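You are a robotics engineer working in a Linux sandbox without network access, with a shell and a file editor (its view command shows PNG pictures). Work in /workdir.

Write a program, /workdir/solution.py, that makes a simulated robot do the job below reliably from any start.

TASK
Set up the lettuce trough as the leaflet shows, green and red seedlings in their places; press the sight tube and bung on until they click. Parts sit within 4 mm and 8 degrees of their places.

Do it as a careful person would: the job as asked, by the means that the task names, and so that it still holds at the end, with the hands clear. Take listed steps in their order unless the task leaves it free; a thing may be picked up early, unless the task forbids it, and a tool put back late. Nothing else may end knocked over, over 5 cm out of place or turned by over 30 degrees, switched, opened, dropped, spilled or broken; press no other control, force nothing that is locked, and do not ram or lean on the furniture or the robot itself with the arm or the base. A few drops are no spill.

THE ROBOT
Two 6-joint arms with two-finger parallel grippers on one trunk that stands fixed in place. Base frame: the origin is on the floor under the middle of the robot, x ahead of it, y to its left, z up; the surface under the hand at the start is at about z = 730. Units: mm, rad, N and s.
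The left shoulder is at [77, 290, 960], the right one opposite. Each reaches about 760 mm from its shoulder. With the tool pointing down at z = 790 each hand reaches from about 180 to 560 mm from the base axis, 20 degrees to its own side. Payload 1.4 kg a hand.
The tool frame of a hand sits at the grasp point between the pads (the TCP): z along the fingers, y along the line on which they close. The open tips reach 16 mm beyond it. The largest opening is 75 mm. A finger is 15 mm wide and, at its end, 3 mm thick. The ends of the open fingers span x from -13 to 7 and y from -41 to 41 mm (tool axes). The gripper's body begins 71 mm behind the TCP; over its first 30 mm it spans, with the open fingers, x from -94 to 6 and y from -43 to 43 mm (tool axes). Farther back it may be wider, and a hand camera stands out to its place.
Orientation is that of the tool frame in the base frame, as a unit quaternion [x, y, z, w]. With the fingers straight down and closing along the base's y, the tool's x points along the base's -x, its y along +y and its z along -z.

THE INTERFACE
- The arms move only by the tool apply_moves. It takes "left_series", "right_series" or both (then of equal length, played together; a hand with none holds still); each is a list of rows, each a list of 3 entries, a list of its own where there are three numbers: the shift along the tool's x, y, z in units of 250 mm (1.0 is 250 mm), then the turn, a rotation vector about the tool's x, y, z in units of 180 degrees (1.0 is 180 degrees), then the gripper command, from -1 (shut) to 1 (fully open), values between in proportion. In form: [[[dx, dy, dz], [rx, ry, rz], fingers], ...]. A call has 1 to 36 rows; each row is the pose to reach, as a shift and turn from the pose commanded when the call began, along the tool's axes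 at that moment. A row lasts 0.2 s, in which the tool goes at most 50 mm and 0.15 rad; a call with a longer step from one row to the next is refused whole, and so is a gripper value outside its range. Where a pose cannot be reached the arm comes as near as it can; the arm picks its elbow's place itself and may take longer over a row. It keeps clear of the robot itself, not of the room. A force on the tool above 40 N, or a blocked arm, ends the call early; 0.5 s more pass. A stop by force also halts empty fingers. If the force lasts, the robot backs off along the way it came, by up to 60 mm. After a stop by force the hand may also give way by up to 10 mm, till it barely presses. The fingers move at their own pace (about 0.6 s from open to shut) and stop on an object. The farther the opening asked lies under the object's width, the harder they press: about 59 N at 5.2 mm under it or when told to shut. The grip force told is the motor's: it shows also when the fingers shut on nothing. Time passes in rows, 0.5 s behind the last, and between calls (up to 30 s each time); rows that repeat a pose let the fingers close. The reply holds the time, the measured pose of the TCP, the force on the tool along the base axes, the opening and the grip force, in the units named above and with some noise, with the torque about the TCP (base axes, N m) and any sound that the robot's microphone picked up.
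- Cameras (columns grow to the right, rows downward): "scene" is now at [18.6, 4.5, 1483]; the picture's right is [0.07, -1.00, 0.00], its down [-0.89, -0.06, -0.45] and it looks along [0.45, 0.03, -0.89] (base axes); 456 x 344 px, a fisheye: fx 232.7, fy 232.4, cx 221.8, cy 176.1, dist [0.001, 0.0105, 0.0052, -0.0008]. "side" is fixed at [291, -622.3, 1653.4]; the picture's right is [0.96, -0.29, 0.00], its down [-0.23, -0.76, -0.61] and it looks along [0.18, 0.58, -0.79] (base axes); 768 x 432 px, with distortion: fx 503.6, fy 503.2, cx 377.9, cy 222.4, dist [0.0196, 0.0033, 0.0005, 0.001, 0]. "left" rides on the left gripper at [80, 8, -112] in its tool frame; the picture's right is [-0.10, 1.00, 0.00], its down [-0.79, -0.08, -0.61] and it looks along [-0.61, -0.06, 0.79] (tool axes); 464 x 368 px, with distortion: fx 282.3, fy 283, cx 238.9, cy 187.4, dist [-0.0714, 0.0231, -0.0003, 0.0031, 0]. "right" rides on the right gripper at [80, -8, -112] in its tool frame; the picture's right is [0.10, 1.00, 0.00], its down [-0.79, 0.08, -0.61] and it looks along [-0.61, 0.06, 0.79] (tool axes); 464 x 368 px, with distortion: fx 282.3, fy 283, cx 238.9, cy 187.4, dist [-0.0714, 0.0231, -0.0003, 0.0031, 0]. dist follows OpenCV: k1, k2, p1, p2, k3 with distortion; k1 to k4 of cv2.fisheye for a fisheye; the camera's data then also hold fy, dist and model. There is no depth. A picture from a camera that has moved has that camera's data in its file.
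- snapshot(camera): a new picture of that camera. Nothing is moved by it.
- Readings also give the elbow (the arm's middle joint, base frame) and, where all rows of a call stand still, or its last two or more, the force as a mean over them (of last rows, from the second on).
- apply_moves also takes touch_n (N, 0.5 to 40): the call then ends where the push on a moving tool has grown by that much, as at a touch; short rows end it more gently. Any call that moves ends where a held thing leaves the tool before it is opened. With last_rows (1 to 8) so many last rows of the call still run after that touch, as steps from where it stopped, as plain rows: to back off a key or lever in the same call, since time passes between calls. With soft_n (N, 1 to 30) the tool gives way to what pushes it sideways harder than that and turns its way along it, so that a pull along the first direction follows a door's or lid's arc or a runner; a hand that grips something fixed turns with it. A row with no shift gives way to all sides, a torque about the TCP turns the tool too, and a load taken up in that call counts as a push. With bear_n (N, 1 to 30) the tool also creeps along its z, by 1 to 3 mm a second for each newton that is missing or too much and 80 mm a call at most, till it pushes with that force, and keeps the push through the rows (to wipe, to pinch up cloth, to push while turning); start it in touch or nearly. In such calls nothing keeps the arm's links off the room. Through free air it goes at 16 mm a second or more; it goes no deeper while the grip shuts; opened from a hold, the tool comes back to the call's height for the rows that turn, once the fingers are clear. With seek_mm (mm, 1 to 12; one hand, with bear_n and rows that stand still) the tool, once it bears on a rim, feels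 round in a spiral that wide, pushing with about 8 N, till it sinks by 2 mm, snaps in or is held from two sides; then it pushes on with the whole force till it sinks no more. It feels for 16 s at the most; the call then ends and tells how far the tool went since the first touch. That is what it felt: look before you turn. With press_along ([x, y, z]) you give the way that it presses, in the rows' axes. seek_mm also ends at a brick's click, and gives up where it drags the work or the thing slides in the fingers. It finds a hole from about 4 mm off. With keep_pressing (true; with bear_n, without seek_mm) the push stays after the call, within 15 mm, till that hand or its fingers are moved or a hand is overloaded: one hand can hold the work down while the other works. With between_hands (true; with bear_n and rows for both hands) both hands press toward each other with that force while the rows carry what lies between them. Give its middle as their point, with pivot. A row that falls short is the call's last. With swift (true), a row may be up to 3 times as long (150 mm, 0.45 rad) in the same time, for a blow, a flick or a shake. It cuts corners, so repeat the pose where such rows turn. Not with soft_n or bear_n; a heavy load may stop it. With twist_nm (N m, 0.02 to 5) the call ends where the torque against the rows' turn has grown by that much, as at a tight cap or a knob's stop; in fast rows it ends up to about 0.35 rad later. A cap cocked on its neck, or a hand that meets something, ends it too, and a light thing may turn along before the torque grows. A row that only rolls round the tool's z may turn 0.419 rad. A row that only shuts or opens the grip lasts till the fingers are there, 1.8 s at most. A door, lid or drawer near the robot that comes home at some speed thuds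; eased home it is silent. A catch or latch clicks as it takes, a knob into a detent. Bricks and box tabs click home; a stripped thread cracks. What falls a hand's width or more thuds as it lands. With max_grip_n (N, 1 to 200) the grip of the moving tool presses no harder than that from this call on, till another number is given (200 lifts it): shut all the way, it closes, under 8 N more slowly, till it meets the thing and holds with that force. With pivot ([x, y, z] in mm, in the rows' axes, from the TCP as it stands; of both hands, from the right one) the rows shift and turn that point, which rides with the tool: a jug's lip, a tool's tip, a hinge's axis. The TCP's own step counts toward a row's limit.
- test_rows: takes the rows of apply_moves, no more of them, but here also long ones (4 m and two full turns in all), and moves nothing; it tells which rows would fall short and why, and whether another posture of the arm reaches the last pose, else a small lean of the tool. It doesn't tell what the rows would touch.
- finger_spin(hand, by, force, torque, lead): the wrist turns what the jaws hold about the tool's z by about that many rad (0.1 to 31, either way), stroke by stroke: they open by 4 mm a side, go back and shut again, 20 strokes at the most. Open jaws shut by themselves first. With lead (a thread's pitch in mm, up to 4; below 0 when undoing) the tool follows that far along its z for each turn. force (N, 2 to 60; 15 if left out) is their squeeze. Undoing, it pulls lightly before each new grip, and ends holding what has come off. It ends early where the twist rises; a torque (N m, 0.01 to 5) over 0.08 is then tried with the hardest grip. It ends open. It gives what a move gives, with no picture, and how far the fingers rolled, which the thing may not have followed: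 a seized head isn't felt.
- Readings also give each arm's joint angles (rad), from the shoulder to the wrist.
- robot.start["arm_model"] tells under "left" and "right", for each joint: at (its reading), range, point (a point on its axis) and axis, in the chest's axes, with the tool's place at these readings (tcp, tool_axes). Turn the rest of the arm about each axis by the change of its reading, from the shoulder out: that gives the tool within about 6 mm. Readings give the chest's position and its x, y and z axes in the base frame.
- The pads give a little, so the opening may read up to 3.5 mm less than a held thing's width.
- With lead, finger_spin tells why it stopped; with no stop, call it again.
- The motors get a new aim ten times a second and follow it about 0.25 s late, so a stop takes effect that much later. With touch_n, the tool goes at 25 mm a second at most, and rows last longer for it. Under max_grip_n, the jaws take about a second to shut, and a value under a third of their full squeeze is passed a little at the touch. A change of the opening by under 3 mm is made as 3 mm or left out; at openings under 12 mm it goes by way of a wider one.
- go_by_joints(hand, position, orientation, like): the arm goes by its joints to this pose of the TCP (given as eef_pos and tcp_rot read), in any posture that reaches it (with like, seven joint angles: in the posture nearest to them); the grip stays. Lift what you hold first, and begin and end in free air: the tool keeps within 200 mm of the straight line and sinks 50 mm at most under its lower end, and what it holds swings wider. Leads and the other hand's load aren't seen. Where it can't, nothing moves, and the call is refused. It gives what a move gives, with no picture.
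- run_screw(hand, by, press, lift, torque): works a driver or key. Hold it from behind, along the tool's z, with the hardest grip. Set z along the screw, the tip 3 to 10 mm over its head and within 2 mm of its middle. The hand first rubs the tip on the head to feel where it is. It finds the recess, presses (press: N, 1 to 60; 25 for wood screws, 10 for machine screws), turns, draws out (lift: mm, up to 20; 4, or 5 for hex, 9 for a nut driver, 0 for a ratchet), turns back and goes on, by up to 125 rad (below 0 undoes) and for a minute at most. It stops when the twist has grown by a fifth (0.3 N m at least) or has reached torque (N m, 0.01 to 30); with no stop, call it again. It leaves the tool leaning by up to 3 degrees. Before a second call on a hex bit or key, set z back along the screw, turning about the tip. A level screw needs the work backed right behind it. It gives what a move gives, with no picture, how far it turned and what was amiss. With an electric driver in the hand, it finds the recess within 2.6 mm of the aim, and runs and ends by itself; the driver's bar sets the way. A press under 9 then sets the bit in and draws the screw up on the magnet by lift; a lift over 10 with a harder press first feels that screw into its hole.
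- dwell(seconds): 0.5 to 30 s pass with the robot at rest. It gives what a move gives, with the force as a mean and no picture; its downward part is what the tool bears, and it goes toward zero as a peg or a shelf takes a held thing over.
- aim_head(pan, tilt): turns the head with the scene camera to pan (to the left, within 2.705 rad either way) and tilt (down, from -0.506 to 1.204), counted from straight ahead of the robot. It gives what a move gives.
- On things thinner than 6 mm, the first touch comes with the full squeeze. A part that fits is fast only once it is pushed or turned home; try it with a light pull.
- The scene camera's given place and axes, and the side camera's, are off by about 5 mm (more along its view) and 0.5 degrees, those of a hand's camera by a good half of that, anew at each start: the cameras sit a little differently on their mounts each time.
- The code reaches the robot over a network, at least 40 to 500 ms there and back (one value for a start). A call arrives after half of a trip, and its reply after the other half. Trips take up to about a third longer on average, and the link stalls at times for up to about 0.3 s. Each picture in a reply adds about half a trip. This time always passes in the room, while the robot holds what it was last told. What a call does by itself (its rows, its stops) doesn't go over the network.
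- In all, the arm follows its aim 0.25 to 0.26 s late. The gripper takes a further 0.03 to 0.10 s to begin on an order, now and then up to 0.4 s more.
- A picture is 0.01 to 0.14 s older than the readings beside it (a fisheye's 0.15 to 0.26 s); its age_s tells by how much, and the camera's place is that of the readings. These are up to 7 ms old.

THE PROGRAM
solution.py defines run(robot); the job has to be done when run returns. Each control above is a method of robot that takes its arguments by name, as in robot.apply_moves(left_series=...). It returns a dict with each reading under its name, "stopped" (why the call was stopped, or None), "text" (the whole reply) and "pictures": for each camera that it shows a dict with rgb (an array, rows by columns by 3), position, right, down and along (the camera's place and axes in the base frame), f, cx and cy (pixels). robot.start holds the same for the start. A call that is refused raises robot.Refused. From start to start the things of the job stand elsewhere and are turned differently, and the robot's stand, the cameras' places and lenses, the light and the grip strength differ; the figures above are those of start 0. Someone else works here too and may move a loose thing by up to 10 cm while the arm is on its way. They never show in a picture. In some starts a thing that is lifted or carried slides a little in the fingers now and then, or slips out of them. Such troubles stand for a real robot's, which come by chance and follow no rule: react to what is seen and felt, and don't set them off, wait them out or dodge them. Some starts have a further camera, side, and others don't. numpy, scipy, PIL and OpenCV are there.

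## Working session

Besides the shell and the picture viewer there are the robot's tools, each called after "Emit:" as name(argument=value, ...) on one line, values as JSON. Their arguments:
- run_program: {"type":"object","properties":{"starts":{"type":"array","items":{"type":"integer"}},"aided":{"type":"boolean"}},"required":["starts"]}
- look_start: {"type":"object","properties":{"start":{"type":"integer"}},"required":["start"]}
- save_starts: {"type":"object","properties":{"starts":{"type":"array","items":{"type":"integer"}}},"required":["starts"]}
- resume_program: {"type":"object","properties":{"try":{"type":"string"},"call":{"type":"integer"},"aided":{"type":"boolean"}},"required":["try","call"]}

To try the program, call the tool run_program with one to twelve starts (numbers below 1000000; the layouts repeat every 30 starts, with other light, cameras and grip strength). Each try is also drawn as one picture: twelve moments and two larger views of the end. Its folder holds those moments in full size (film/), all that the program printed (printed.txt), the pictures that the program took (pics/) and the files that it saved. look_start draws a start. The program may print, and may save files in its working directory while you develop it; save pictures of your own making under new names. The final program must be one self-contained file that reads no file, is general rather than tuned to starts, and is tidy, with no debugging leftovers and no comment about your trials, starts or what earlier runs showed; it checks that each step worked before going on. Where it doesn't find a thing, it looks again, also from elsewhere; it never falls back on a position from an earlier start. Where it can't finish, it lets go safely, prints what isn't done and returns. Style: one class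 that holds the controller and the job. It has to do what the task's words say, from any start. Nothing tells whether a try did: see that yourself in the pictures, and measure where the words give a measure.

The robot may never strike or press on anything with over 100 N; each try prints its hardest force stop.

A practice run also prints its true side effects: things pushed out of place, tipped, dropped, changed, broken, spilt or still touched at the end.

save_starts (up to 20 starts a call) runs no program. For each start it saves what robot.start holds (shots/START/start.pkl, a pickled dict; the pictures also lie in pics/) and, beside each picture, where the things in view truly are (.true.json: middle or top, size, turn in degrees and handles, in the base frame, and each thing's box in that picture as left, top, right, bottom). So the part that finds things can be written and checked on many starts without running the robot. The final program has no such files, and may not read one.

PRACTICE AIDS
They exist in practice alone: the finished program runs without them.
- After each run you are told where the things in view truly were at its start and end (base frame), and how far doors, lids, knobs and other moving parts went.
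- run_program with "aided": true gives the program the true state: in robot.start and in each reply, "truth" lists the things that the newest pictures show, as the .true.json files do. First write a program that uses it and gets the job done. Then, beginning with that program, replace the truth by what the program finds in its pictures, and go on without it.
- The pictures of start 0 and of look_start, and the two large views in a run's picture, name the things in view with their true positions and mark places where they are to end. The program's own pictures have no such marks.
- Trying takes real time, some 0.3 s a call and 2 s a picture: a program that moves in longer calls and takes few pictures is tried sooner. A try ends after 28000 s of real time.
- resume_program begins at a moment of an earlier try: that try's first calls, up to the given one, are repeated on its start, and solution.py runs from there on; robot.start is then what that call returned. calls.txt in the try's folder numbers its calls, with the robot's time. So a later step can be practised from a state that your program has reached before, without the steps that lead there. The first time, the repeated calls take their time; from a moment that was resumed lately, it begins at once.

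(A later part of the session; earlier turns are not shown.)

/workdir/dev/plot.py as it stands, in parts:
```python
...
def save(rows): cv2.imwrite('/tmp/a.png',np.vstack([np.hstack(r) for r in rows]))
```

Emit:
run_program(starts=[2011,2014,2017,2019,2021,2022,2025,2028,2030,2033,2036,2039])

```text
start 2011: the program ran to its end; ended at 676 s after 329 calls; force stops 0; side effects: none; picture: runs/067_start2011/film.png
truly, at the start (base frame, mm): lettuce trough middle [478.0, 32.0, 773.0], turned -90.0 degrees; level float middle [634.0, -204.0, 783.0], turned -90.0 degrees; trough lid middle [652.0, 31.0, 755.0], turned -90.0 degrees; net cup middle [456.0, 267.0, 761.0], turned -90.0 degrees; green lettuce seedling middle [453.0, -278.0, 777.0], turned -90.0 degrees; net cup middle [456.0, 342.0, 761.0], turned -90.0 degrees; red lettuce seedling middle [454.0, -203.0, 777.0], turned -40.0 degrees; net cup middle [456.0, 417.0, 761.0], turned -90.0 degrees; green lettuce seedling middle [533.0, -279.0, 777.0], turned 10.0 degrees; net cup middle [536.0, 266.0, 761.0], turned -90.0 degrees; red lettuce seedling middle [453.0, -353.0, 777.0], turned 60.0 degrees; net cup middle [536.0, 341.0, 761.0], turned -90.0 degrees; green lettuce seedling middle [533.0, -354.0, 777.0], turned 110.0 degrees; net cup middle [536.0, 416.0, 761.0], turned -90.0 degrees; red lettuce seedling middle [534.0, -204.0, 777.0], turned 160.0 degrees; sight tube middle [633.0, -279.0, 762.0], turned -90.0 degrees
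truly, at the end (base frame, mm): lettuce trough middle [472.0, 32.0, 773.0], turned -90.0 degrees; level float middle [502.0, -86.0, 787.0], turned -75.0 degrees; trough lid middle [471.0, 33.0, 816.0], turned -90.0 degrees; net cup middle [516.0, -14.0, 798.0], turned -143.0 degrees; green lettuce seedling middle [514.0, 65.0, 818.0], turned -56.0 degrees; net cup middle [514.0, 64.0, 798.0], turned -135.0 degrees; red lettuce seedling middle [514.0, 141.0, 818.0], turned -11.0 degrees; net cup middle [427.0, -13.0, 798.0], turned -147.0 degrees; green lettuce seedling middle [426.0, 144.0, 818.0], turned 57.0 degrees; net cup middle [514.0, 143.0, 798.0], turned -142.0 degrees; red lettuce seedling middle [426.0, 64.0, 818.0], turned 111.0 degrees; net cup middle [426.0, 64.0, 798.0], turned -140.0 degrees; green lettuce seedling middle [427.0, -13.0, 818.0], turned 152.0 degrees; net cup middle [426.0, 142.0, 798.0], turned -127.0 degrees; red lettuce seedling middle [515.0, -12.0, 818.0], turned 180.0 degrees; sight tube middle [501.0, -85.0, 834.0], turned -68.0 degrees
the trough is set up

start 2014: the program ran to its end; ended at 596 s after 301 calls; force stops 0; side effects: none; picture: runs/067_start2014/film.png
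truly, at the start (base frame, mm): lettuce trough middle [474.0, 34.0, 773.0], turned -91.0 degrees; level float middle [629.0, -203.0, 783.0], turned -91.0 degrees; trough lid middle [648.0, 32.0, 755.0], turned -91.0 degrees; net cup middle [454.0, 269.0, 761.0], turned -91.0 degrees; green lettuce seedling middle [448.0, -276.0, 777.0], turned -91.0 degrees; net cup middle [455.0, 344.0, 761.0], turned -91.0 degrees; red lettuce seedling middle [449.0, -201.0, 777.0], turned -41.0 degrees; net cup middle [456.0, 419.0, 761.0], turned -91.0 degrees; green lettuce seedling middle [528.0, -277.0, 777.0], turned 9.0 degrees; net cup middle [534.0, 268.0, 761.0], turned -91.0 degrees; red lettuce seedling middle [447.0, -351.0, 777.0], turned 59.0 degrees; net cup middle [535.0, 343.0, 761.0], turned -91.0 degrees; green lettuce seedling middle [527.0, -352.0, 777.0], turned 109.0 degrees; net cup middle [536.0, 418.0, 761.0], turned -91.0 degrees; red lettuce seedling middle [529.0, -202.0, 777.0], turned 159.0 degrees; sight tube middle [628.0, -278.0, 762.0], turned -91.0 degrees
truly, at the end (base frame, mm): lettuce trough middle [473.0, 34.0, 773.0], turned -91.0 degrees; level float middle [501.0, -84.0, 787.0], turned -74.0 degrees; trough lid middle [472.0, 35.0, 816.0], turned -91.0 degrees; net cup middle [514.0, -14.0, 798.0], turned -147.0 degrees; green lettuce seedling middle [517.0, 64.0, 818.0], turned -56.0 degrees; net cup middle [516.0, 63.0, 798.0], turned -147.0 degrees; red lettuce seedling middle [516.0, 142.0, 818.0], turned -11.0 degrees; net cup middle [427.0, -11.0, 798.0], turned -147.0 degrees; green lettuce seedling middle [430.0, 144.0, 818.0], turned 56.0 degrees; net cup middle [517.0, 143.0, 798.0], turned -141.0 degrees; red lettuce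 seedling middle [427.0, 65.0, 818.0], turned 111.0 degrees; net cup middle [427.0, 64.0, 798.0], turned -142.0 degrees; green lettuce seedling middle [427.0, -12.0, 818.0], turned 153.0 degrees; net cup middle [430.0, 145.0, 798.0], turned -128.0 degrees; red lettuce seedling middle [515.0, -13.0, 818.0], turned 180.0 degrees; sight tube middle [500.0, -83.0, 834.0], turned -67.0 degrees
the trough is set up

start 2017: the program ran to its end; ended at 858 s after 391 calls; force stops 0; side effects: none; picture: runs/067_start2017/film.png
truly, at the start (base frame, mm): lettuce trough middle [488.0, 30.0, 773.0], turned -90.0 degrees; level float middle [645.0, -205.0, 783.0], turned -90.0 degrees; trough lid middle [662.0, 30.0, 755.0], turned -90.0 degrees; net cup middle [465.0, 265.0, 761.0], turned -90.0 degrees; green lettuce seedling middle [465.0, -280.0, 777.0], turned -90.0 degrees; net cup middle [465.0, 340.0, 761.0], turned -90.0 degrees; red lettuce seedling middle [465.0, -205.0, 777.0], turned -40.0 degrees; net cup middle [465.0, 415.0, 761.0], turned -90.0 degrees; green lettuce seedling middle [545.0, -280.0, 777.0], turned 10.0 degrees; net cup middle [545.0, 265.0, 761.0], turned -90.0 degrees; red lettuce seedling middle [465.0, -355.0, 777.0], turned 60.0 degrees; net cup middle [545.0, 340.0, 761.0], turned -90.0 degrees; green lettuce seedling middle [545.0, -355.0, 777.0], turned 110.0 degrees; net cup middle [545.0, 415.0, 761.0], turned -90.0 degrees; red lettuce seedling middle [545.0, -205.0, 777.0], turned 160.0 degrees; sight tube middle [645.0, -280.0, 762.0], turned -90.0 degrees
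truly, at the end (base frame, mm): lettuce trough middle [483.0, 31.0, 773.0], turned -90.0 degrees; level float middle [513.0, -88.0, 787.0], turned -75.0 degrees; trough lid middle [483.0, 31.0, 816.0], turned -90.0 degrees; net cup middle [526.0, -18.0, 798.0], turned -142.0 degrees; green lettuce seedling middle [526.0, 63.0, 818.0], turned -56.0 degrees; net cup middle [527.0, 62.0, 798.0], turned -116.0 degrees; red lettuce seedling middle [526.0, 137.0, 818.0], turned -11.0 degrees; net cup middle [438.0, -17.0, 798.0], turned -147.0 degrees; green lettuce seedling middle [440.0, 139.0, 818.0], turned 56.0 degrees; net cup middle [527.0, 138.0, 798.0], turned -123.0 degrees; red lettuce seedling middle [438.0, 61.0, 818.0], turned 110.0 degrees; net cup middle [439.0, 61.0, 798.0], turned -140.0 degrees; green lettuce seedling middle [438.0, -18.0, 818.0], turned 152.0 degrees; net cup middle [438.0, 139.0, 798.0], turned -128.0 degrees; red lettuce seedling middle [526.0, -18.0, 818.0], turned 178.0 degrees; sight tube middle [512.0, -87.0, 834.0], turned -68.0 degrees
the trough is set up

start 2019: the program ran to its end; ended at 707 s after 329 calls; force stops 0; side effects: none; picture: runs/067_start2019/film.png
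truly, at the start (base frame, mm): lettuce trough middle [484.0, 30.0, 773.0], turned -90.0 degrees; level float middle [643.0, -204.0, 783.0], turned -90.0 degrees; trough lid middle [658.0, 31.0, 755.0], turned -90.0 degrees; net cup middle [459.0, 265.0, 761.0], turned -90.0 degrees; green lettuce seedling middle [463.0, -280.0, 777.0], turned -90.0 degrees; net cup middle [458.0, 340.0, 761.0], turned -90.0 degrees; red lettuce seedling middle [463.0, -205.0, 777.0], turned -40.0 degrees; net cup middle [458.0, 415.0, 761.0], turned -90.0 degrees; green lettuce seedling middle [543.0, -279.0, 777.0], turned 10.0 degrees; net cup middle [539.0, 265.0, 761.0], turned -90.0 degrees; red lettuce seedling middle [464.0, -355.0, 777.0], turned 60.0 degrees; net cup middle [538.0, 340.0, 761.0], turned -90.0 degrees; green lettuce seedling middle [544.0, -354.0, 777.0], turned 110.0 degrees; net cup middle [538.0, 415.0, 761.0], turned -90.0 degrees; red lettuce seedling middle [543.0, -204.0, 777.0], turned 160.0 degrees; sight tube middle [643.0, -279.0, 762.0], turned -90.0 degrees
truly, at the end (base frame, mm): lettuce trough middle [483.0, 30.0, 773.0], turned -89.0 degrees; level float middle [515.0, -88.0, 787.0], turned -75.0 degrees; trough lid middle [482.0, 31.0, 816.0], turned -89.0 degrees; net cup middle [527.0, -17.0, 798.0], turned -140.0 degrees; green lettuce seedling middle [528.0, 62.0, 818.0], turned -56.0 degrees; net cup middle [526.0, 62.0, 798.0], turned -146.0 degrees; red lettuce seedling middle [524.0, 140.0, 818.0], turned -9.0 degrees; net cup middle [439.0, -17.0, 798.0], turned -138.0 degrees; green lettuce seedling middle [438.0, 141.0, 818.0], turned 58.0 degrees; net cup middle [526.0, 139.0, 798.0], turned -116.0 degrees; red lettuce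 seedling middle [438.0, 62.0, 818.0], turned 111.0 degrees; net cup middle [438.0, 61.0, 798.0], turned -136.0 degrees; green lettuce seedling middle [441.0, -16.0, 818.0], turned 153.0 degrees; net cup middle [438.0, 140.0, 798.0], turned -126.0 degrees; red lettuce seedling middle [528.0, -16.0, 818.0], turned 180.0 degrees; sight tube middle [513.0, -87.0, 834.0], turned -67.0 degrees
the trough is set up

start 2021: the program ran to its end; ended at 780 s after 322 calls; force stops 0; side effects: none; picture: runs/067_start2021/film.png
truly, at the start (base frame, mm): lettuce trough middle [476.0, 36.0, 773.0], turned -92.0 degrees; level float middle [627.0, -204.0, 783.0], turned -92.0 degrees; trough lid middle [650.0, 31.0, 755.0], turned -92.0 degrees; net cup middle [460.0, 271.0, 761.0], turned -92.0 degrees; green lettuce seedling middle [445.0, -274.0, 777.0], turned -92.0 degrees; net cup middle [462.0, 346.0, 761.0], turned -92.0 degrees; red lettuce seedling middle [447.0, -199.0, 777.0], turned -42.0 degrees; net cup middle [464.0, 421.0, 761.0], turned -92.0 degrees; green lettuce seedling middle [525.0, -276.0, 777.0], turned 8.0 degrees; net cup middle [540.0, 269.0, 761.0], turned -92.0 degrees; red lettuce seedling middle [443.0, -349.0, 777.0], turned 58.0 degrees; net cup middle [542.0, 344.0, 761.0], turned -92.0 degrees; green lettuce seedling middle [523.0, -351.0, 777.0], turned 108.0 degrees; net cup middle [544.0, 419.0, 761.0], turned -92.0 degrees; red lettuce seedling middle [527.0, -201.0, 777.0], turned 158.0 degrees; sight tube middle [625.0, -279.0, 762.0], turned -92.0 degrees
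truly, at the end (base frame, mm): lettuce trough middle [476.0, 36.0, 773.0], turned -91.0 degrees; level float middle [496.0, -83.0, 788.0], turned -77.0 degrees; trough lid middle [464.0, 36.0, 816.0], turned -92.0 degrees; net cup middle [507.0, -12.0, 798.0], turned -146.0 degrees; green lettuce seedling middle [508.0, 65.0, 818.0], turned -62.0 degrees; net cup middle [509.0, 65.0, 798.0], turned -150.0 degrees; red lettuce seedling middle [512.0, 142.0, 818.0], turned -13.0 degrees; net cup middle [419.0, -10.0, 798.0], turned -142.0 degrees; green lettuce seedling middle [424.0, 147.0, 818.0], turned 54.0 degrees; net cup middle [512.0, 144.0, 798.0], turned -143.0 degrees; red lettuce seedling middle [422.0, 69.0, 818.0], turned 121.0 degrees; net cup middle [421.0, 69.0, 798.0], turned -165.0 degrees; green lettuce seedling middle [420.0, -11.0, 818.0], turned 152.0 degrees; net cup middle [425.0, 146.0, 798.0], turned -129.0 degrees; red lettuce seedling middle [508.0, -13.0, 818.0], turned 178.0 degrees; sight tube middle [490.0, -83.0, 834.0], turned -68.0 degrees
the trough is set up

start 2022: the program ran to its end; ended at 583 s after 300 calls; force stops 0; side effects: none; picture: runs/067_start2022/film.png
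truly, at the start (base frame, mm): lettuce trough middle [484.0, 43.0, 773.0], turned -90.0 degrees; level float middle [642.0, -191.0, 783.0], turned -90.0 degrees; trough lid middle [658.0, 44.0, 755.0], turned -90.0 degrees; net cup middle [459.0, 278.0, 761.0], turned -90.0 degrees; green lettuce seedling middle [463.0, -267.0, 777.0], turned -90.0 degrees; net cup middle [459.0, 353.0, 761.0], turned -90.0 degrees; red lettuce seedling middle [462.0, -192.0, 777.0], turned -40.0 degrees; net cup middle [458.0, 428.0, 761.0], turned -90.0 degrees; green lettuce seedling middle [543.0, -267.0, 777.0], turned 10.0 degrees; net cup middle [539.0, 278.0, 761.0], turned -90.0 degrees; red lettuce seedling middle [463.0, -342.0, 777.0], turned 60.0 degrees; net cup middle [539.0, 353.0, 761.0], turned -90.0 degrees; green lettuce seedling middle [543.0, -342.0, 777.0], turned 110.0 degrees; net cup middle [538.0, 428.0, 761.0], turned -90.0 degrees; red lettuce seedling middle [542.0, -192.0, 777.0], turned 160.0 degrees; sight tube middle [643.0, -266.0, 762.0], turned -90.0 degrees
truly, at the end (base frame, mm): lettuce trough middle [483.0, 43.0, 773.0], turned -89.0 degrees; level float middle [515.0, -75.0, 787.0], turned -76.0 degrees; trough lid middle [482.0, 43.0, 816.0], turned -90.0 degrees; net cup middle [527.0, -6.0, 798.0], turned -142.0 degrees; green lettuce seedling middle [527.0, 73.0, 818.0], turned -57.0 degrees; net cup middle [527.0, 73.0, 798.0], turned -144.0 degrees; red lettuce seedling middle [525.0, 150.0, 818.0], turned -11.0 degrees; net cup middle [438.0, -4.0, 798.0], turned -145.0 degrees; green lettuce seedling middle [437.0, 153.0, 818.0], turned 55.0 degrees; net cup middle [526.0, 152.0, 798.0], turned -139.0 degrees; red lettuce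 seedling middle [527.0, -4.0, 818.0], turned 97.0 degrees; net cup middle [438.0, 74.0, 798.0], turned -139.0 degrees; green lettuce seedling middle [439.0, -4.0, 818.0], turned 151.0 degrees; net cup middle [438.0, 152.0, 798.0], turned -126.0 degrees; red lettuce seedling middle [439.0, 74.0, 818.0], turned -170.0 degrees; sight tube middle [513.0, -75.0, 834.0], turned -68.0 degrees
the trough is set up

start 2025: the program ran to its end; ended at 720 s after 301 calls; force stops 0; side effects: none; picture: runs/067_start2025/film.png
truly, at the start (base frame, mm): lettuce trough middle [482.0, 33.0, 773.0], turned -91.0 degrees; level float middle [637.0, -204.0, 783.0], turned -91.0 degrees; trough lid middle [656.0, 31.0, 755.0], turned -91.0 degrees; net cup middle [462.0, 268.0, 761.0], turned -91.0 degrees; green lettuce seedling middle [456.0, -277.0, 777.0], turned -91.0 degrees; net cup middle [463.0, 343.0, 761.0], turned -91.0 degrees; red lettuce seedling middle [457.0, -202.0, 777.0], turned -41.0 degrees; net cup middle [464.0, 418.0, 761.0], turned -91.0 degrees; green lettuce seedling middle [536.0, -278.0, 777.0], turned 9.0 degrees; net cup middle [542.0, 267.0, 761.0], turned -91.0 degrees; red lettuce seedling middle [455.0, -352.0, 777.0], turned 59.0 degrees; net cup middle [543.0, 342.0, 761.0], turned -91.0 degrees; green lettuce seedling middle [535.0, -353.0, 777.0], turned 109.0 degrees; net cup middle [544.0, 417.0, 761.0], turned -91.0 degrees; red lettuce seedling middle [537.0, -203.0, 777.0], turned 159.0 degrees; sight tube middle [636.0, -279.0, 762.0], turned -91.0 degrees
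truly, at the end (base frame, mm): lettuce trough middle [482.0, 33.0, 773.0], turned -91.0 degrees; level float middle [510.0, -86.0, 787.0], turned -76.0 degrees; trough lid middle [481.0, 34.0, 816.0], turned -91.0 degrees; net cup middle [525.0, -14.0, 798.0], turned -141.0 degrees; green lettuce seedling middle [524.0, 64.0, 818.0], turned -58.0 degrees; net cup middle [525.0, 64.0, 798.0], turned -160.0 degrees; red lettuce seedling middle [525.0, 140.0, 818.0], turned -11.0 degrees; net cup middle [437.0, -14.0, 798.0], turned -146.0 degrees; green lettuce seedling middle [437.0, 144.0, 818.0], turned 56.0 degrees; net cup middle [525.0, 141.0, 798.0], turned -141.0 degrees; red lettuce seedling middle [437.0, 66.0, 818.0], turned 111.0 degrees; net cup middle [437.0, 65.0, 798.0], turned -163.0 degrees; green lettuce seedling middle [438.0, -13.0, 818.0], turned 153.0 degrees; net cup middle [438.0, 143.0, 798.0], turned -126.0 degrees; red lettuce seedling middle [526.0, -15.0, 818.0], turned 179.0 degrees; sight tube middle [510.0, -84.0, 834.0], turned -68.0 degrees
the trough is set up

start 2028: the program ran to its end; ended at 645 s after 306 calls; force stops 0; side effects: none; picture: runs/067_start2028/film.png
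truly, at the start (base frame, mm): lettuce trough middle [488.0, 30.0, 773.0], turned -90.0 degrees; level float middle [645.0, -205.0, 783.0], turned -90.0 degrees; trough lid middle [662.0, 30.0, 755.0], turned -90.0 degrees; net cup middle [465.0, 265.0, 761.0], turned -90.0 degrees; green lettuce seedling middle [465.0, -280.0, 777.0], turned -90.0 degrees; net cup middle [465.0, 340.0, 761.0], turned -90.0 degrees; red lettuce seedling middle [465.0, -205.0, 777.0], turned -40.0 degrees; net cup middle [465.0, 415.0, 761.0], turned -90.0 degrees; green lettuce seedling middle [545.0, -280.0, 777.0], turned 10.0 degrees; net cup middle [545.0, 265.0, 761.0], turned -90.0 degrees; red lettuce seedling middle [465.0, -355.0, 777.0], turned 60.0 degrees; net cup middle [545.0, 340.0, 761.0], turned -90.0 degrees; green lettuce seedling middle [545.0, -355.0, 777.0], turned 110.0 degrees; net cup middle [545.0, 415.0, 761.0], turned -90.0 degrees; red lettuce seedling middle [545.0, -205.0, 777.0], turned 160.0 degrees; sight tube middle [645.0, -280.0, 762.0], turned -90.0 degrees
truly, at the end (base frame, mm): lettuce trough middle [488.0, 30.0, 773.0], turned -90.0 degrees; level float middle [518.0, -88.0, 787.0], turned -76.0 degrees; trough lid middle [487.0, 31.0, 816.0], turned -90.0 degrees; net cup middle [531.0, -19.0, 798.0], turned -132.0 degrees; green lettuce seedling middle [532.0, 60.0, 818.0], turned -56.0 degrees; net cup middle [532.0, 61.0, 798.0], turned -134.0 degrees; red lettuce seedling middle [530.0, 138.0, 818.0], turned -10.0 degrees; net cup middle [443.0, -17.0, 798.0], turned -144.0 degrees; green lettuce seedling middle [443.0, 138.0, 818.0], turned 56.0 degrees; net cup middle [531.0, 138.0, 798.0], turned -69.0 degrees; red lettuce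 seedling middle [445.0, 62.0, 818.0], turned 111.0 degrees; net cup middle [444.0, 61.0, 798.0], turned -138.0 degrees; green lettuce seedling middle [442.0, -17.0, 818.0], turned 151.0 degrees; net cup middle [445.0, 139.0, 798.0], turned -126.0 degrees; red lettuce seedling middle [532.0, -18.0, 818.0], turned 179.0 degrees; sight tube middle [517.0, -88.0, 834.0], turned -67.0 degrees
the trough is set up

start 2030: the program ran to its end; ended at 888 s after 438 calls; force stops 1, the hardest at 40 N; side effects: none; picture: runs/067_start2030/film.png
truly, at the start (base frame, mm): lettuce trough middle [488.0, 30.0, 773.0], turned -90.0 degrees; level float middle [645.0, -205.0, 783.0], turned -90.0 degrees; trough lid middle [662.0, 30.0, 755.0], turned -90.0 degrees; net cup middle [465.0, 265.0, 761.0], turned -90.0 degrees; green lettuce seedling middle [465.0, -280.0, 777.0], turned -90.0 degrees; net cup middle [465.0, 340.0, 761.0], turned -90.0 degrees; red lettuce seedling middle [465.0, -205.0, 777.0], turned -40.0 degrees; net cup middle [465.0, 415.0, 761.0], turned -90.0 degrees; green lettuce seedling middle [545.0, -280.0, 777.0], turned 10.0 degrees; net cup middle [545.0, 265.0, 761.0], turned -90.0 degrees; red lettuce seedling middle [465.0, -355.0, 777.0], turned 60.0 degrees; net cup middle [545.0, 340.0, 761.0], turned -90.0 degrees; green lettuce seedling middle [545.0, -355.0, 777.0], turned 110.0 degrees; net cup middle [545.0, 415.0, 761.0], turned -90.0 degrees; red lettuce seedling middle [545.0, -205.0, 777.0], turned 160.0 degrees; sight tube middle [645.0, -280.0, 762.0], turned -90.0 degrees
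truly, at the end (base frame, mm): lettuce trough middle [485.0, 30.0, 773.0], turned -89.0 degrees; level float middle [516.0, -88.0, 787.0], turned -76.0 degrees; trough lid middle [484.0, 29.0, 816.0], turned -89.0 degrees; net cup middle [529.0, -19.0, 798.0], turned -130.0 degrees; green lettuce seedling middle [529.0, 61.0, 818.0], turned -56.0 degrees; net cup middle [528.0, 61.0, 798.0], turned -112.0 degrees; red lettuce seedling middle [527.0, 137.0, 818.0], turned -8.0 degrees; net cup middle [441.0, -18.0, 798.0], turned -147.0 degrees; green lettuce seedling middle [439.0, 139.0, 818.0], turned 54.0 degrees; net cup middle [527.0, 138.0, 798.0], turned -141.0 degrees; red lettuce seedling middle [529.0, -17.0, 818.0], turned 97.0 degrees; net cup middle [440.0, 60.0, 798.0], turned -139.0 degrees; green lettuce seedling middle [442.0, -18.0, 818.0], turned 151.0 degrees; net cup middle [438.0, 137.0, 798.0], turned -126.0 degrees; red lettuce seedling middle [441.0, 60.0, 818.0], turned -170.0 degrees; sight tube middle [516.0, -88.0, 834.0], turned -69.0 degrees
the trough is set up

start 2033: the program ran to its end; ended at 576 s after 293 calls; force stops 0; side effects: none; picture: runs/067_start2033/film.png
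truly, at the start (base frame, mm): lettuce trough middle [488.0, 30.0, 773.0], turned -90.0 degrees; level float middle [645.0, -205.0, 783.0], turned -90.0 degrees; trough lid middle [662.0, 30.0, 755.0], turned -90.0 degrees; net cup middle [465.0, 265.0, 761.0], turned -90.0 degrees; green lettuce seedling middle [465.0, -280.0, 777.0], turned -90.0 degrees; net cup middle [465.0, 340.0, 761.0], turned -90.0 degrees; red lettuce seedling middle [465.0, -205.0, 777.0], turned -40.0 degrees; net cup middle [465.0, 415.0, 761.0], turned -90.0 degrees; green lettuce seedling middle [545.0, -280.0, 777.0], turned 10.0 degrees; net cup middle [545.0, 265.0, 761.0], turned -90.0 degrees; red lettuce seedling middle [465.0, -355.0, 777.0], turned 60.0 degrees; net cup middle [545.0, 340.0, 761.0], turned -90.0 degrees; green lettuce seedling middle [545.0, -355.0, 777.0], turned 110.0 degrees; net cup middle [545.0, 415.0, 761.0], turned -90.0 degrees; red lettuce seedling middle [545.0, -205.0, 777.0], turned 160.0 degrees; sight tube middle [645.0, -280.0, 762.0], turned -90.0 degrees
truly, at the end (base frame, mm): lettuce trough middle [488.0, 30.0, 773.0], turned -90.0 degrees; level float middle [518.0, -88.0, 787.0], turned -75.0 degrees; trough lid middle [487.0, 30.0, 816.0], turned -90.0 degrees; net cup middle [531.0, -17.0, 798.0], turned -142.0 degrees; green lettuce seedling middle [531.0, 59.0, 818.0], turned -56.0 degrees; net cup middle [530.0, 61.0, 798.0], turned -143.0 degrees; red lettuce seedling middle [532.0, 138.0, 818.0], turned -11.0 degrees; net cup middle [443.0, -17.0, 798.0], turned -144.0 degrees; green lettuce seedling middle [443.0, 139.0, 818.0], turned 57.0 degrees; net cup middle [530.0, 139.0, 798.0], turned -68.0 degrees; red lettuce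 seedling middle [444.0, 62.0, 818.0], turned 111.0 degrees; net cup middle [444.0, 60.0, 798.0], turned -126.0 degrees; green lettuce seedling middle [444.0, -18.0, 818.0], turned 152.0 degrees; net cup middle [444.0, 139.0, 798.0], turned -127.0 degrees; red lettuce seedling middle [532.0, -18.0, 818.0], turned 179.0 degrees; sight tube middle [517.0, -88.0, 834.0], turned -68.0 degrees
the trough is set up

start 2036: the program ran to its end; ended at 664 s after 327 calls; force stops 0; side effects: none; picture: runs/067_start2036/film.png
truly, at the start (base frame, mm): lettuce trough middle [475.0, 35.0, 773.0], turned -89.0 degrees; level float middle [634.0, -199.0, 783.0], turned -89.0 degrees; trough lid middle [649.0, 37.0, 755.0], turned -89.0 degrees; net cup middle [449.0, 269.0, 761.0], turned -89.0 degrees; green lettuce seedling middle [455.0, -276.0, 777.0], turned -89.0 degrees; net cup middle [448.0, 344.0, 761.0], turned -89.0 degrees; red lettuce seedling middle [454.0, -201.0, 777.0], turned -39.0 degrees; net cup middle [447.0, 419.0, 761.0], turned -89.0 degrees; green lettuce seedling middle [535.0, -275.0, 777.0], turned 11.0 degrees; net cup middle [529.0, 270.0, 761.0], turned -89.0 degrees; red lettuce seedling middle [456.0, -351.0, 777.0], turned 61.0 degrees; net cup middle [528.0, 345.0, 761.0], turned -89.0 degrees; green lettuce seedling middle [536.0, -350.0, 777.0], turned 111.0 degrees; net cup middle [527.0, 420.0, 761.0], turned -89.0 degrees; red lettuce seedling middle [534.0, -200.0, 777.0], turned 161.0 degrees; sight tube middle [635.0, -274.0, 762.0], turned -89.0 degrees
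truly, at the end (base frame, mm): lettuce trough middle [469.0, 35.0, 773.0], turned -89.0 degrees; level float middle [501.0, -83.0, 787.0], turned -73.0 degrees; trough lid middle [468.0, 35.0, 816.0], turned -89.0 degrees; net cup middle [513.0, -11.0, 798.0], turned -142.0 degrees; green lettuce seedling middle [512.0, 66.0, 818.0], turned -54.0 degrees; net cup middle [511.0, 67.0, 798.0], turned -135.0 degrees; red lettuce seedling middle [509.0, 143.0, 818.0], turned -9.0 degrees; net cup middle [425.0, -12.0, 798.0], turned -149.0 degrees; green lettuce seedling middle [422.0, 144.0, 818.0], turned 59.0 degrees; net cup middle [509.0, 144.0, 798.0], turned -115.0 degrees; red lettuce seedling middle [424.0, 64.0, 818.0], turned 114.0 degrees; net cup middle [422.0, 64.0, 798.0], turned -140.0 degrees; green lettuce seedling middle [425.0, -13.0, 818.0], turned 153.0 degrees; net cup middle [422.0, 142.0, 798.0], turned -127.0 degrees; red lettuce seedling middle [514.0, -12.0, 818.0], turned -180.0 degrees; sight tube middle [500.0, -82.0, 834.0], turned -65.0 degrees
the trough is set up

start 2039: the program ran to its end; ended at 714 s after 299 calls; force stops 0; side effects: none; picture: runs/067_start2039/film.png
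truly, at the start (base frame, mm): lettuce trough middle [478.0, 41.0, 773.0], turned -91.0 degrees; level float middle [629.0, -198.0, 783.0], turned -91.0 degrees; trough lid middle [652.0, 36.0, 755.0], turned -91.0 degrees; net cup middle [461.0, 276.0, 761.0], turned -91.0 degrees; green lettuce seedling middle [447.0, -269.0, 777.0], turned -91.0 degrees; net cup middle [463.0, 351.0, 761.0], turned -91.0 degrees; red lettuce seedling middle [449.0, -194.0, 777.0], turned -41.0 degrees; net cup middle [465.0, 426.0, 761.0], turned -91.0 degrees; green lettuce seedling middle [527.0, -271.0, 777.0], turned 9.0 degrees; net cup middle [541.0, 274.0, 761.0], turned -91.0 degrees; red lettuce seedling middle [445.0, -344.0, 777.0], turned 59.0 degrees; net cup middle [543.0, 349.0, 761.0], turned -91.0 degrees; green lettuce seedling middle [525.0, -346.0, 777.0], turned 109.0 degrees; net cup middle [544.0, 424.0, 761.0], turned -91.0 degrees; red lettuce seedling middle [529.0, -196.0, 777.0], turned 159.0 degrees; sight tube middle [627.0, -273.0, 762.0], turned -91.0 degrees
truly, at the end (base frame, mm): lettuce trough middle [477.0, 41.0, 773.0], turned -91.0 degrees; level float middle [503.0, -79.0, 787.0], turned -77.0 degrees; trough lid middle [476.0, 41.0, 816.0], turned -92.0 degrees; net cup middle [520.0, -9.0, 798.0], turned -144.0 degrees; green lettuce seedling middle [522.0, 71.0, 818.0], turned -59.0 degrees; net cup middle [521.0, 70.0, 798.0], turned -135.0 degrees; red lettuce seedling middle [524.0, 147.0, 818.0], turned -10.0 degrees; net cup middle [431.0, -6.0, 798.0], turned -145.0 degrees; green lettuce seedling middle [435.0, 152.0, 818.0], turned 55.0 degrees; net cup middle [523.0, 148.0, 798.0], turned -137.0 degrees; red lettuce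 seedling middle [521.0, -8.0, 818.0], turned 96.0 degrees; net cup middle [433.0, 72.0, 798.0], turned -151.0 degrees; green lettuce seedling middle [432.0, -6.0, 818.0], turned 151.0 degrees; net cup middle [435.0, 150.0, 798.0], turned -120.0 degrees; red lettuce seedling middle [434.0, 73.0, 818.0], turned -170.0 degrees; sight tube middle [503.0, -77.0, 834.0], turned -68.0 degrees
the trough is set up
```

```bash
cd /workdir/runs/067_start2021; ls; ls pics | head -70 | tr '\n' ' '; sed -n 25,100p calls.txt | tr '\n' ';'; cat pics/$(ls pics | grep json | sed -n 30p)
```

```text
calls.txt
film
film.png
pics
printed.txt
solution.py
000_left.json 000_left.png 000_right.json 000_right.png 000_scene.json 000_scene.png 000_side.json 000_side.png 002_left.json 002_left.png 004_right.json 004_right.png 007_scene.json 007_scene.png 010_left.json 010_left.png 013_left.json 013_left.png 018_right.json 018_right.png 021_right.json 021_right.png 024_right.json 024_right.png 027_right.json 027_right.png 030_right.json 030_right.png 032_right.json 032_right.png 036_right.json 036_right.png 039_right.json 039_right.png 041_right.json 041_right.png 045_right.json 045_right.png 050_right.json 050_right.png 051_left.json 051_left.png 053_right.json 053_right.png 054_left.json 054_left.png 058_right.json 058_right.png 059_left.json 059_left.png 062_right.json 062_right.png 063_left.json 063_left.png 065_right.json 065_right.png 066_left.json 066_left.png 069_right.json 069_right.png 070_left.json 070_left.png 073_right.json 073_right.png 074_left.json 074_left.png 076_right.json 076_right.png 077_left.json 077_left.png 25 71.9 s apply_moves;26 72.3 s snapshot;27 79.8 s apply_moves;28 80.2 s snapshot;29 82.9 s apply_moves;30 83.3 s snapshot;31 85.3 s apply_moves;32 87.6 s apply_moves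;33 87.9 s snapshot;34 93.1 s apply_moves;35 100.2 s apply_moves;36 100.6 s snapshot;37 101.4 s snapshot;38 104.5 s apply_moves;39 104.9 s snapshot;40 105.7 s snapshot;41 107.4 s apply_moves;42 109.9 s apply_moves;43 110.3 s snapshot;44 111.0 s snapshot;45 119.3 s apply_moves;46 119.6 s snapshot;47 120.5 s snapshot;48 123.5 s apply_moves;49 123.8 s snapshot;50 124.7 s snapshot;51 127.7 s apply_moves;52 128.0 s snapshot;53 129.0 s snapshot;54 137.5 s apply_moves;55 137.9 s snapshot;56 139.0 s snapshot;57 142.0 s apply_moves;58 142.4 s snapshot;59 143.3 s snapshot;60 146.3 s apply_moves;61 146.7 s snapshot;62 147.6 s snapshot;63 150.7 s apply_moves;64 151.1 s snapshot;65 152.1 s snapshot;66 155.1 s apply_moves;67 155.4 s snapshot;68 156.3 s snapshot;69 164.9 s apply_moves;70 165.3 s snapshot;71 166.1 s snapshot;72 166.8 s snapshot;73 168.7 s apply_moves;74 171.0 s apply_moves;75 171.4 s snapshot;76 172.2 s snapshot;77 178.9 s apply_moves;78 185.1 s apply_moves;79 185.4 s snapshot;80 188.8 s apply_moves;81 189.2 s snapshot;82 192.7 s apply_moves;83 194.9 s apply_moves;84 195.3 s snapshot;85 203.6 s apply_moves;86 204.0 s snapshot;87 207.1 s apply_moves;88 207.5 s snapshot;89 210.3 s apply_moves;90 210.7 s snapshot;91 212.6 s apply_moves;92 214.7 s apply_moves;93 215.1 s snapshot;94 222.0 s apply_moves;95 222.4 s snapshot;96 225.6 s apply_moves;97 226.0 s snapshot;98 229.2 s apply_moves;99 231.5 s apply_moves;100 231.9 s snapshot;{"position": [316.8, -228.0, 968.7], "right": [-0.6999, 0.7139, 0.0248], "down": [0.3086, 0.2708, 0.9119], "along": [0.6442, 0.6458, -0.4098], "f": 282.3, "cx": 238.9, "cy": 187.4, "fy": 283.0, "dist": [-0.0714, 0.0231, -0.0003, 0.0031, 0], "model": "radial", "age_s": 0.037}
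```

View /workdir/runs/067_start2021/film.png

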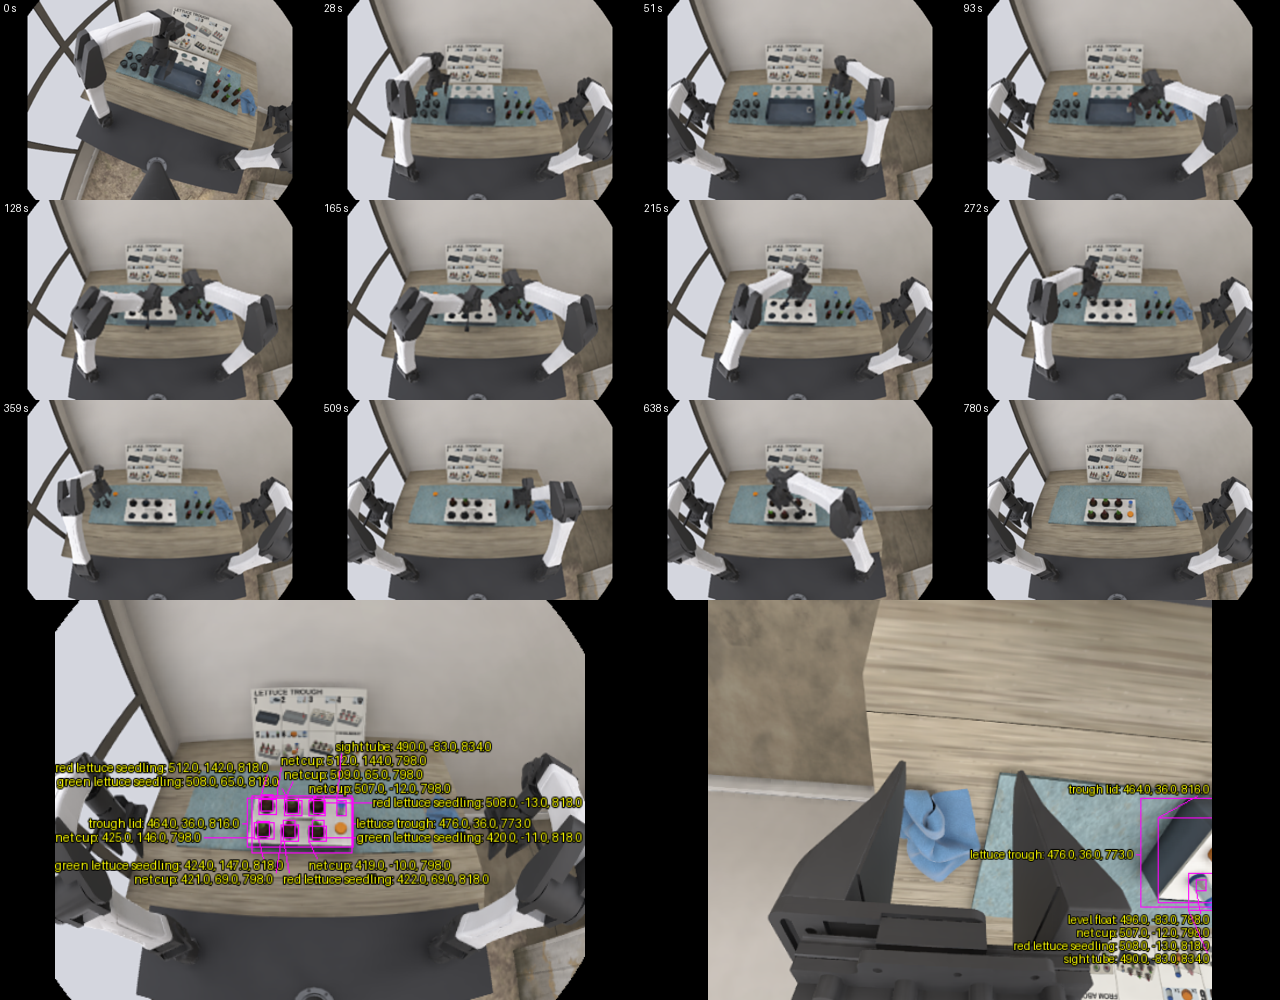

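```bash
cd /workdir/runs/067_start2021; python3 - <<'E'
import glob
from PIL import Image,ImageDraw
fs=sorted(glob.glob('pics/*.png'))
fs=[f for f in fs if 62<=int(f[5:8])<=104]
print([f[5:-4] for f in fs])
r=[f for f in fs if 'right' in f];l=[f for f in fs if 'left' in f]
sel=r[:12]
W=Image.new('RGB',(464*4,368*3))
for i,f in enumerate(sel):
    im=Image.open(f).convert('RGB').rotate(180);ImageDraw.Draw(im).text((4,4),f[5:-4],fill='yellow');W.paste(im,(i%4*464,i//4*368))
W.save('/tmp/a.png')
E
grep -v 'apply_moves$\|snapshot$' ../067_start2030/calls.txt
```

```text
['062_right', '063_left', '065_right', '066_left', '069_right', '070_left', '073_right', '074_left', '076_right', '077_left', '080_right', '081_left', '083_right', '084_left', '087_right', '088_left', '091_right', '092_left', '093_right', '096_right', '097_left', '101_left', '104_left']
1 0.9 s go_by_joints
3 2.4 s go_by_joints
5 4.3 s aim_head
```

View /tmp/a.png

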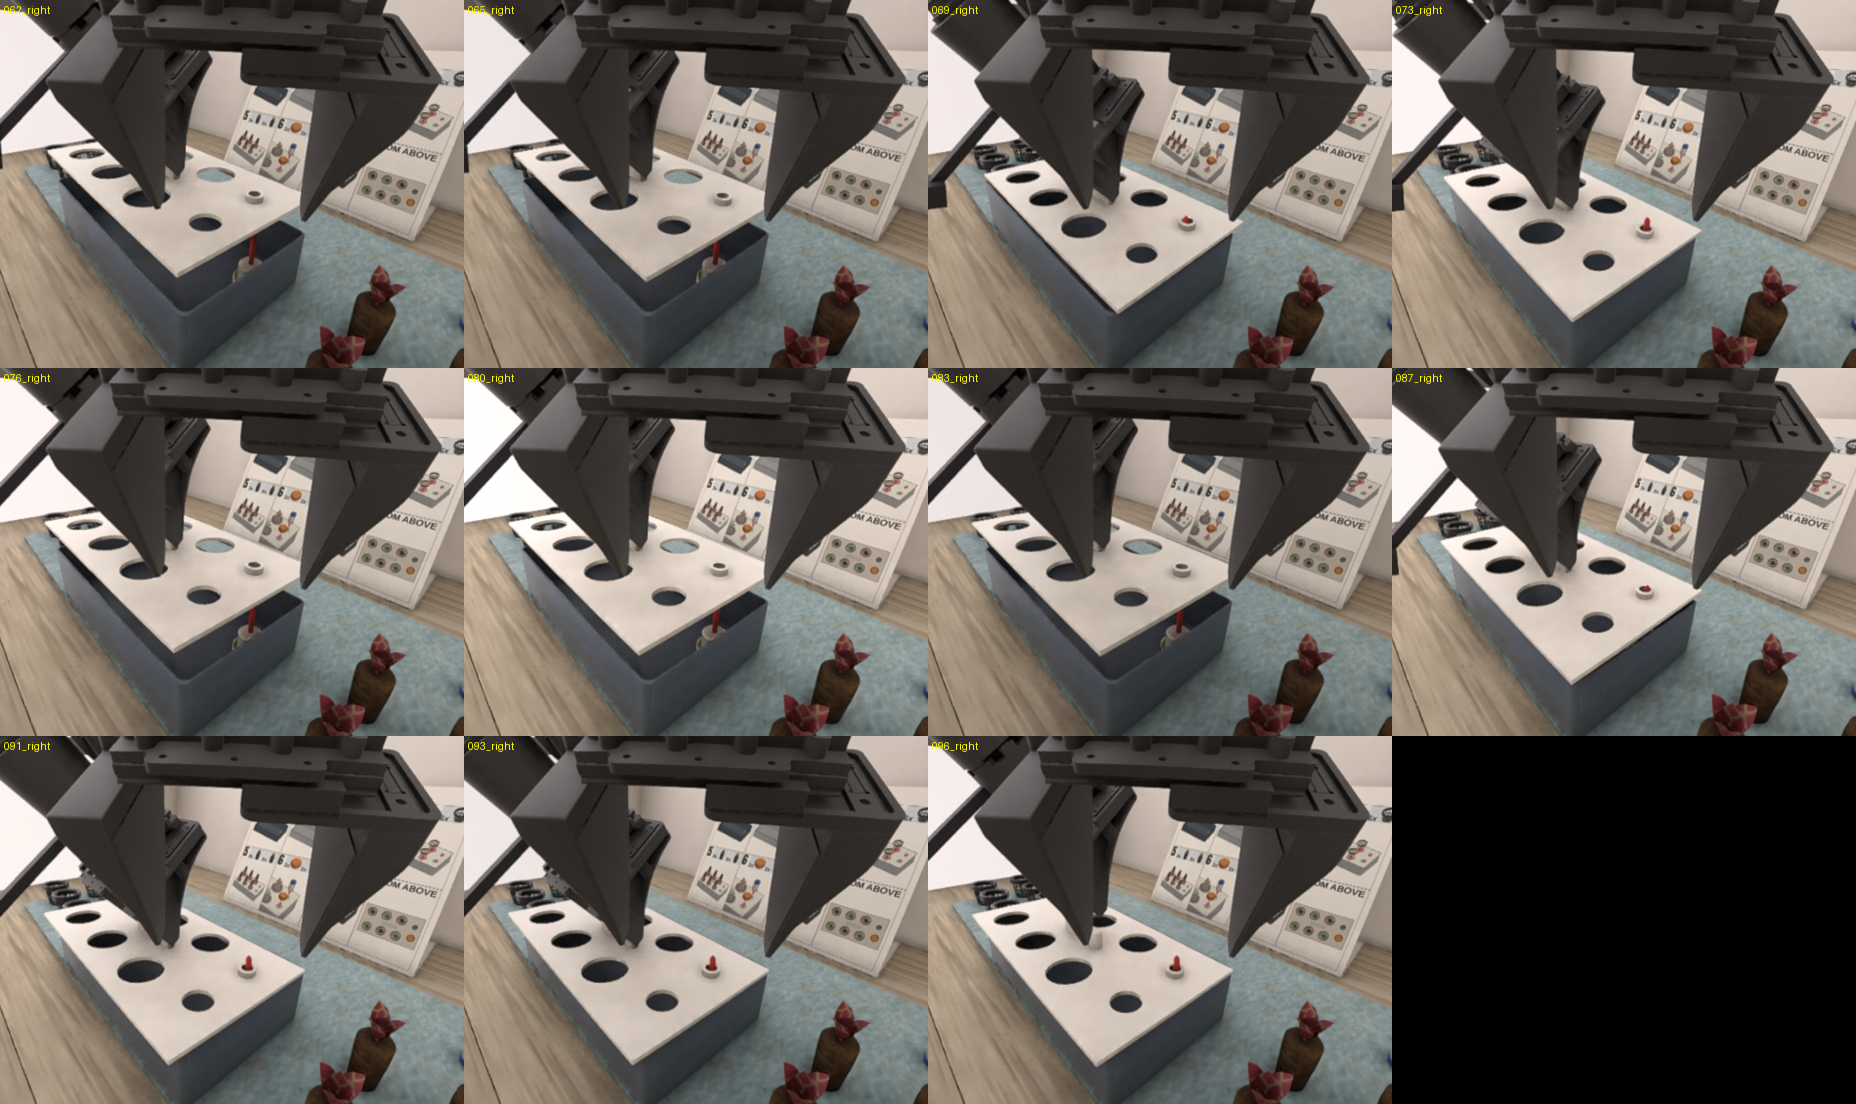

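View /workdir/runs/067_start2030/film.png

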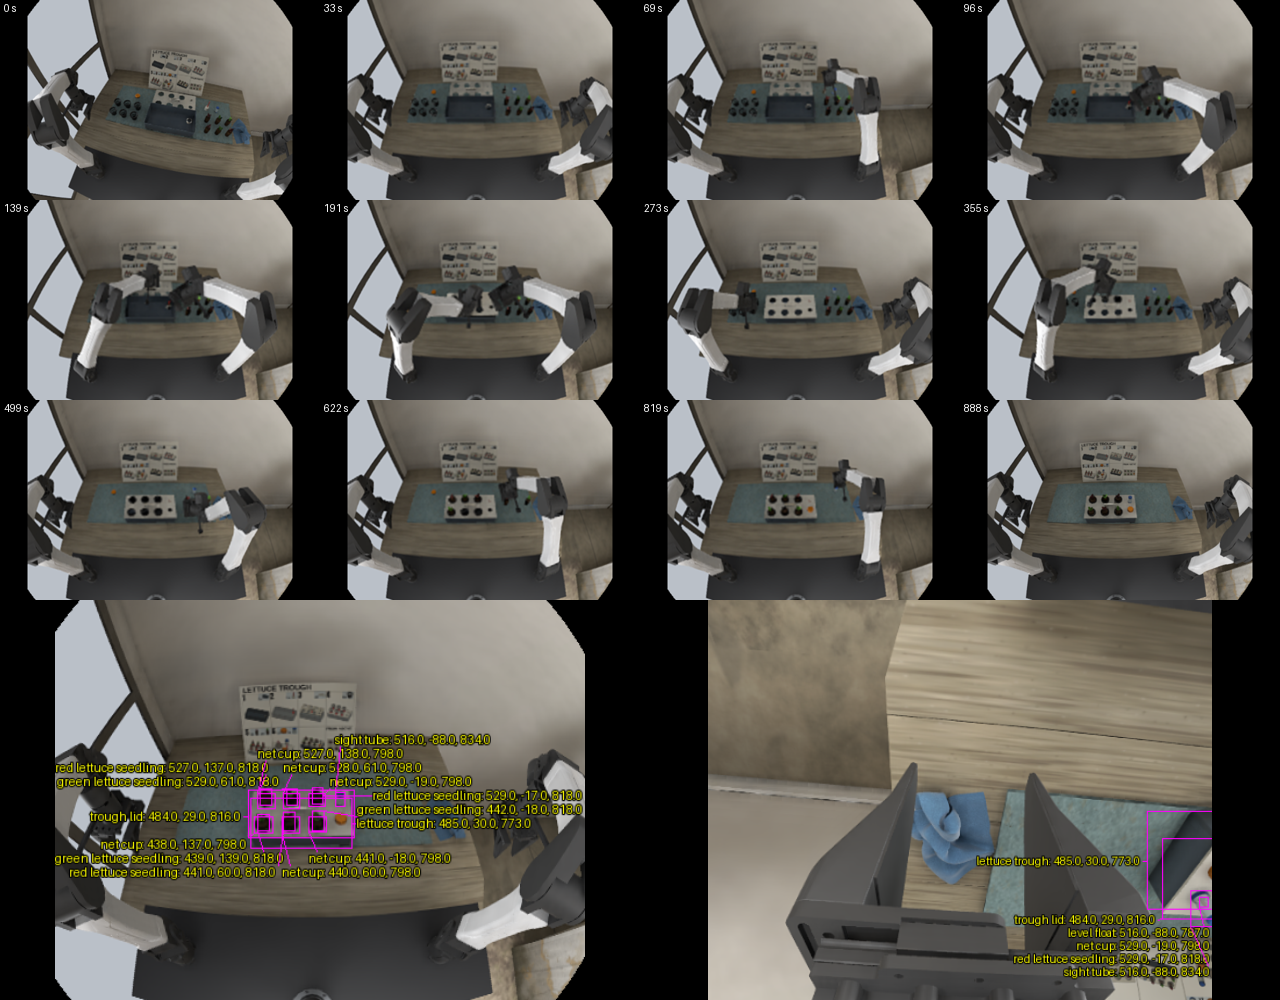

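```bash
cd /workdir/dev; cat stub.py; cp stub.py ../solution.py
```

```text
import sys
sys.path.insert(0,'/workdir/dev')
from wrap import *
def run(robot): launch(robot,lambda j:j.run())
```

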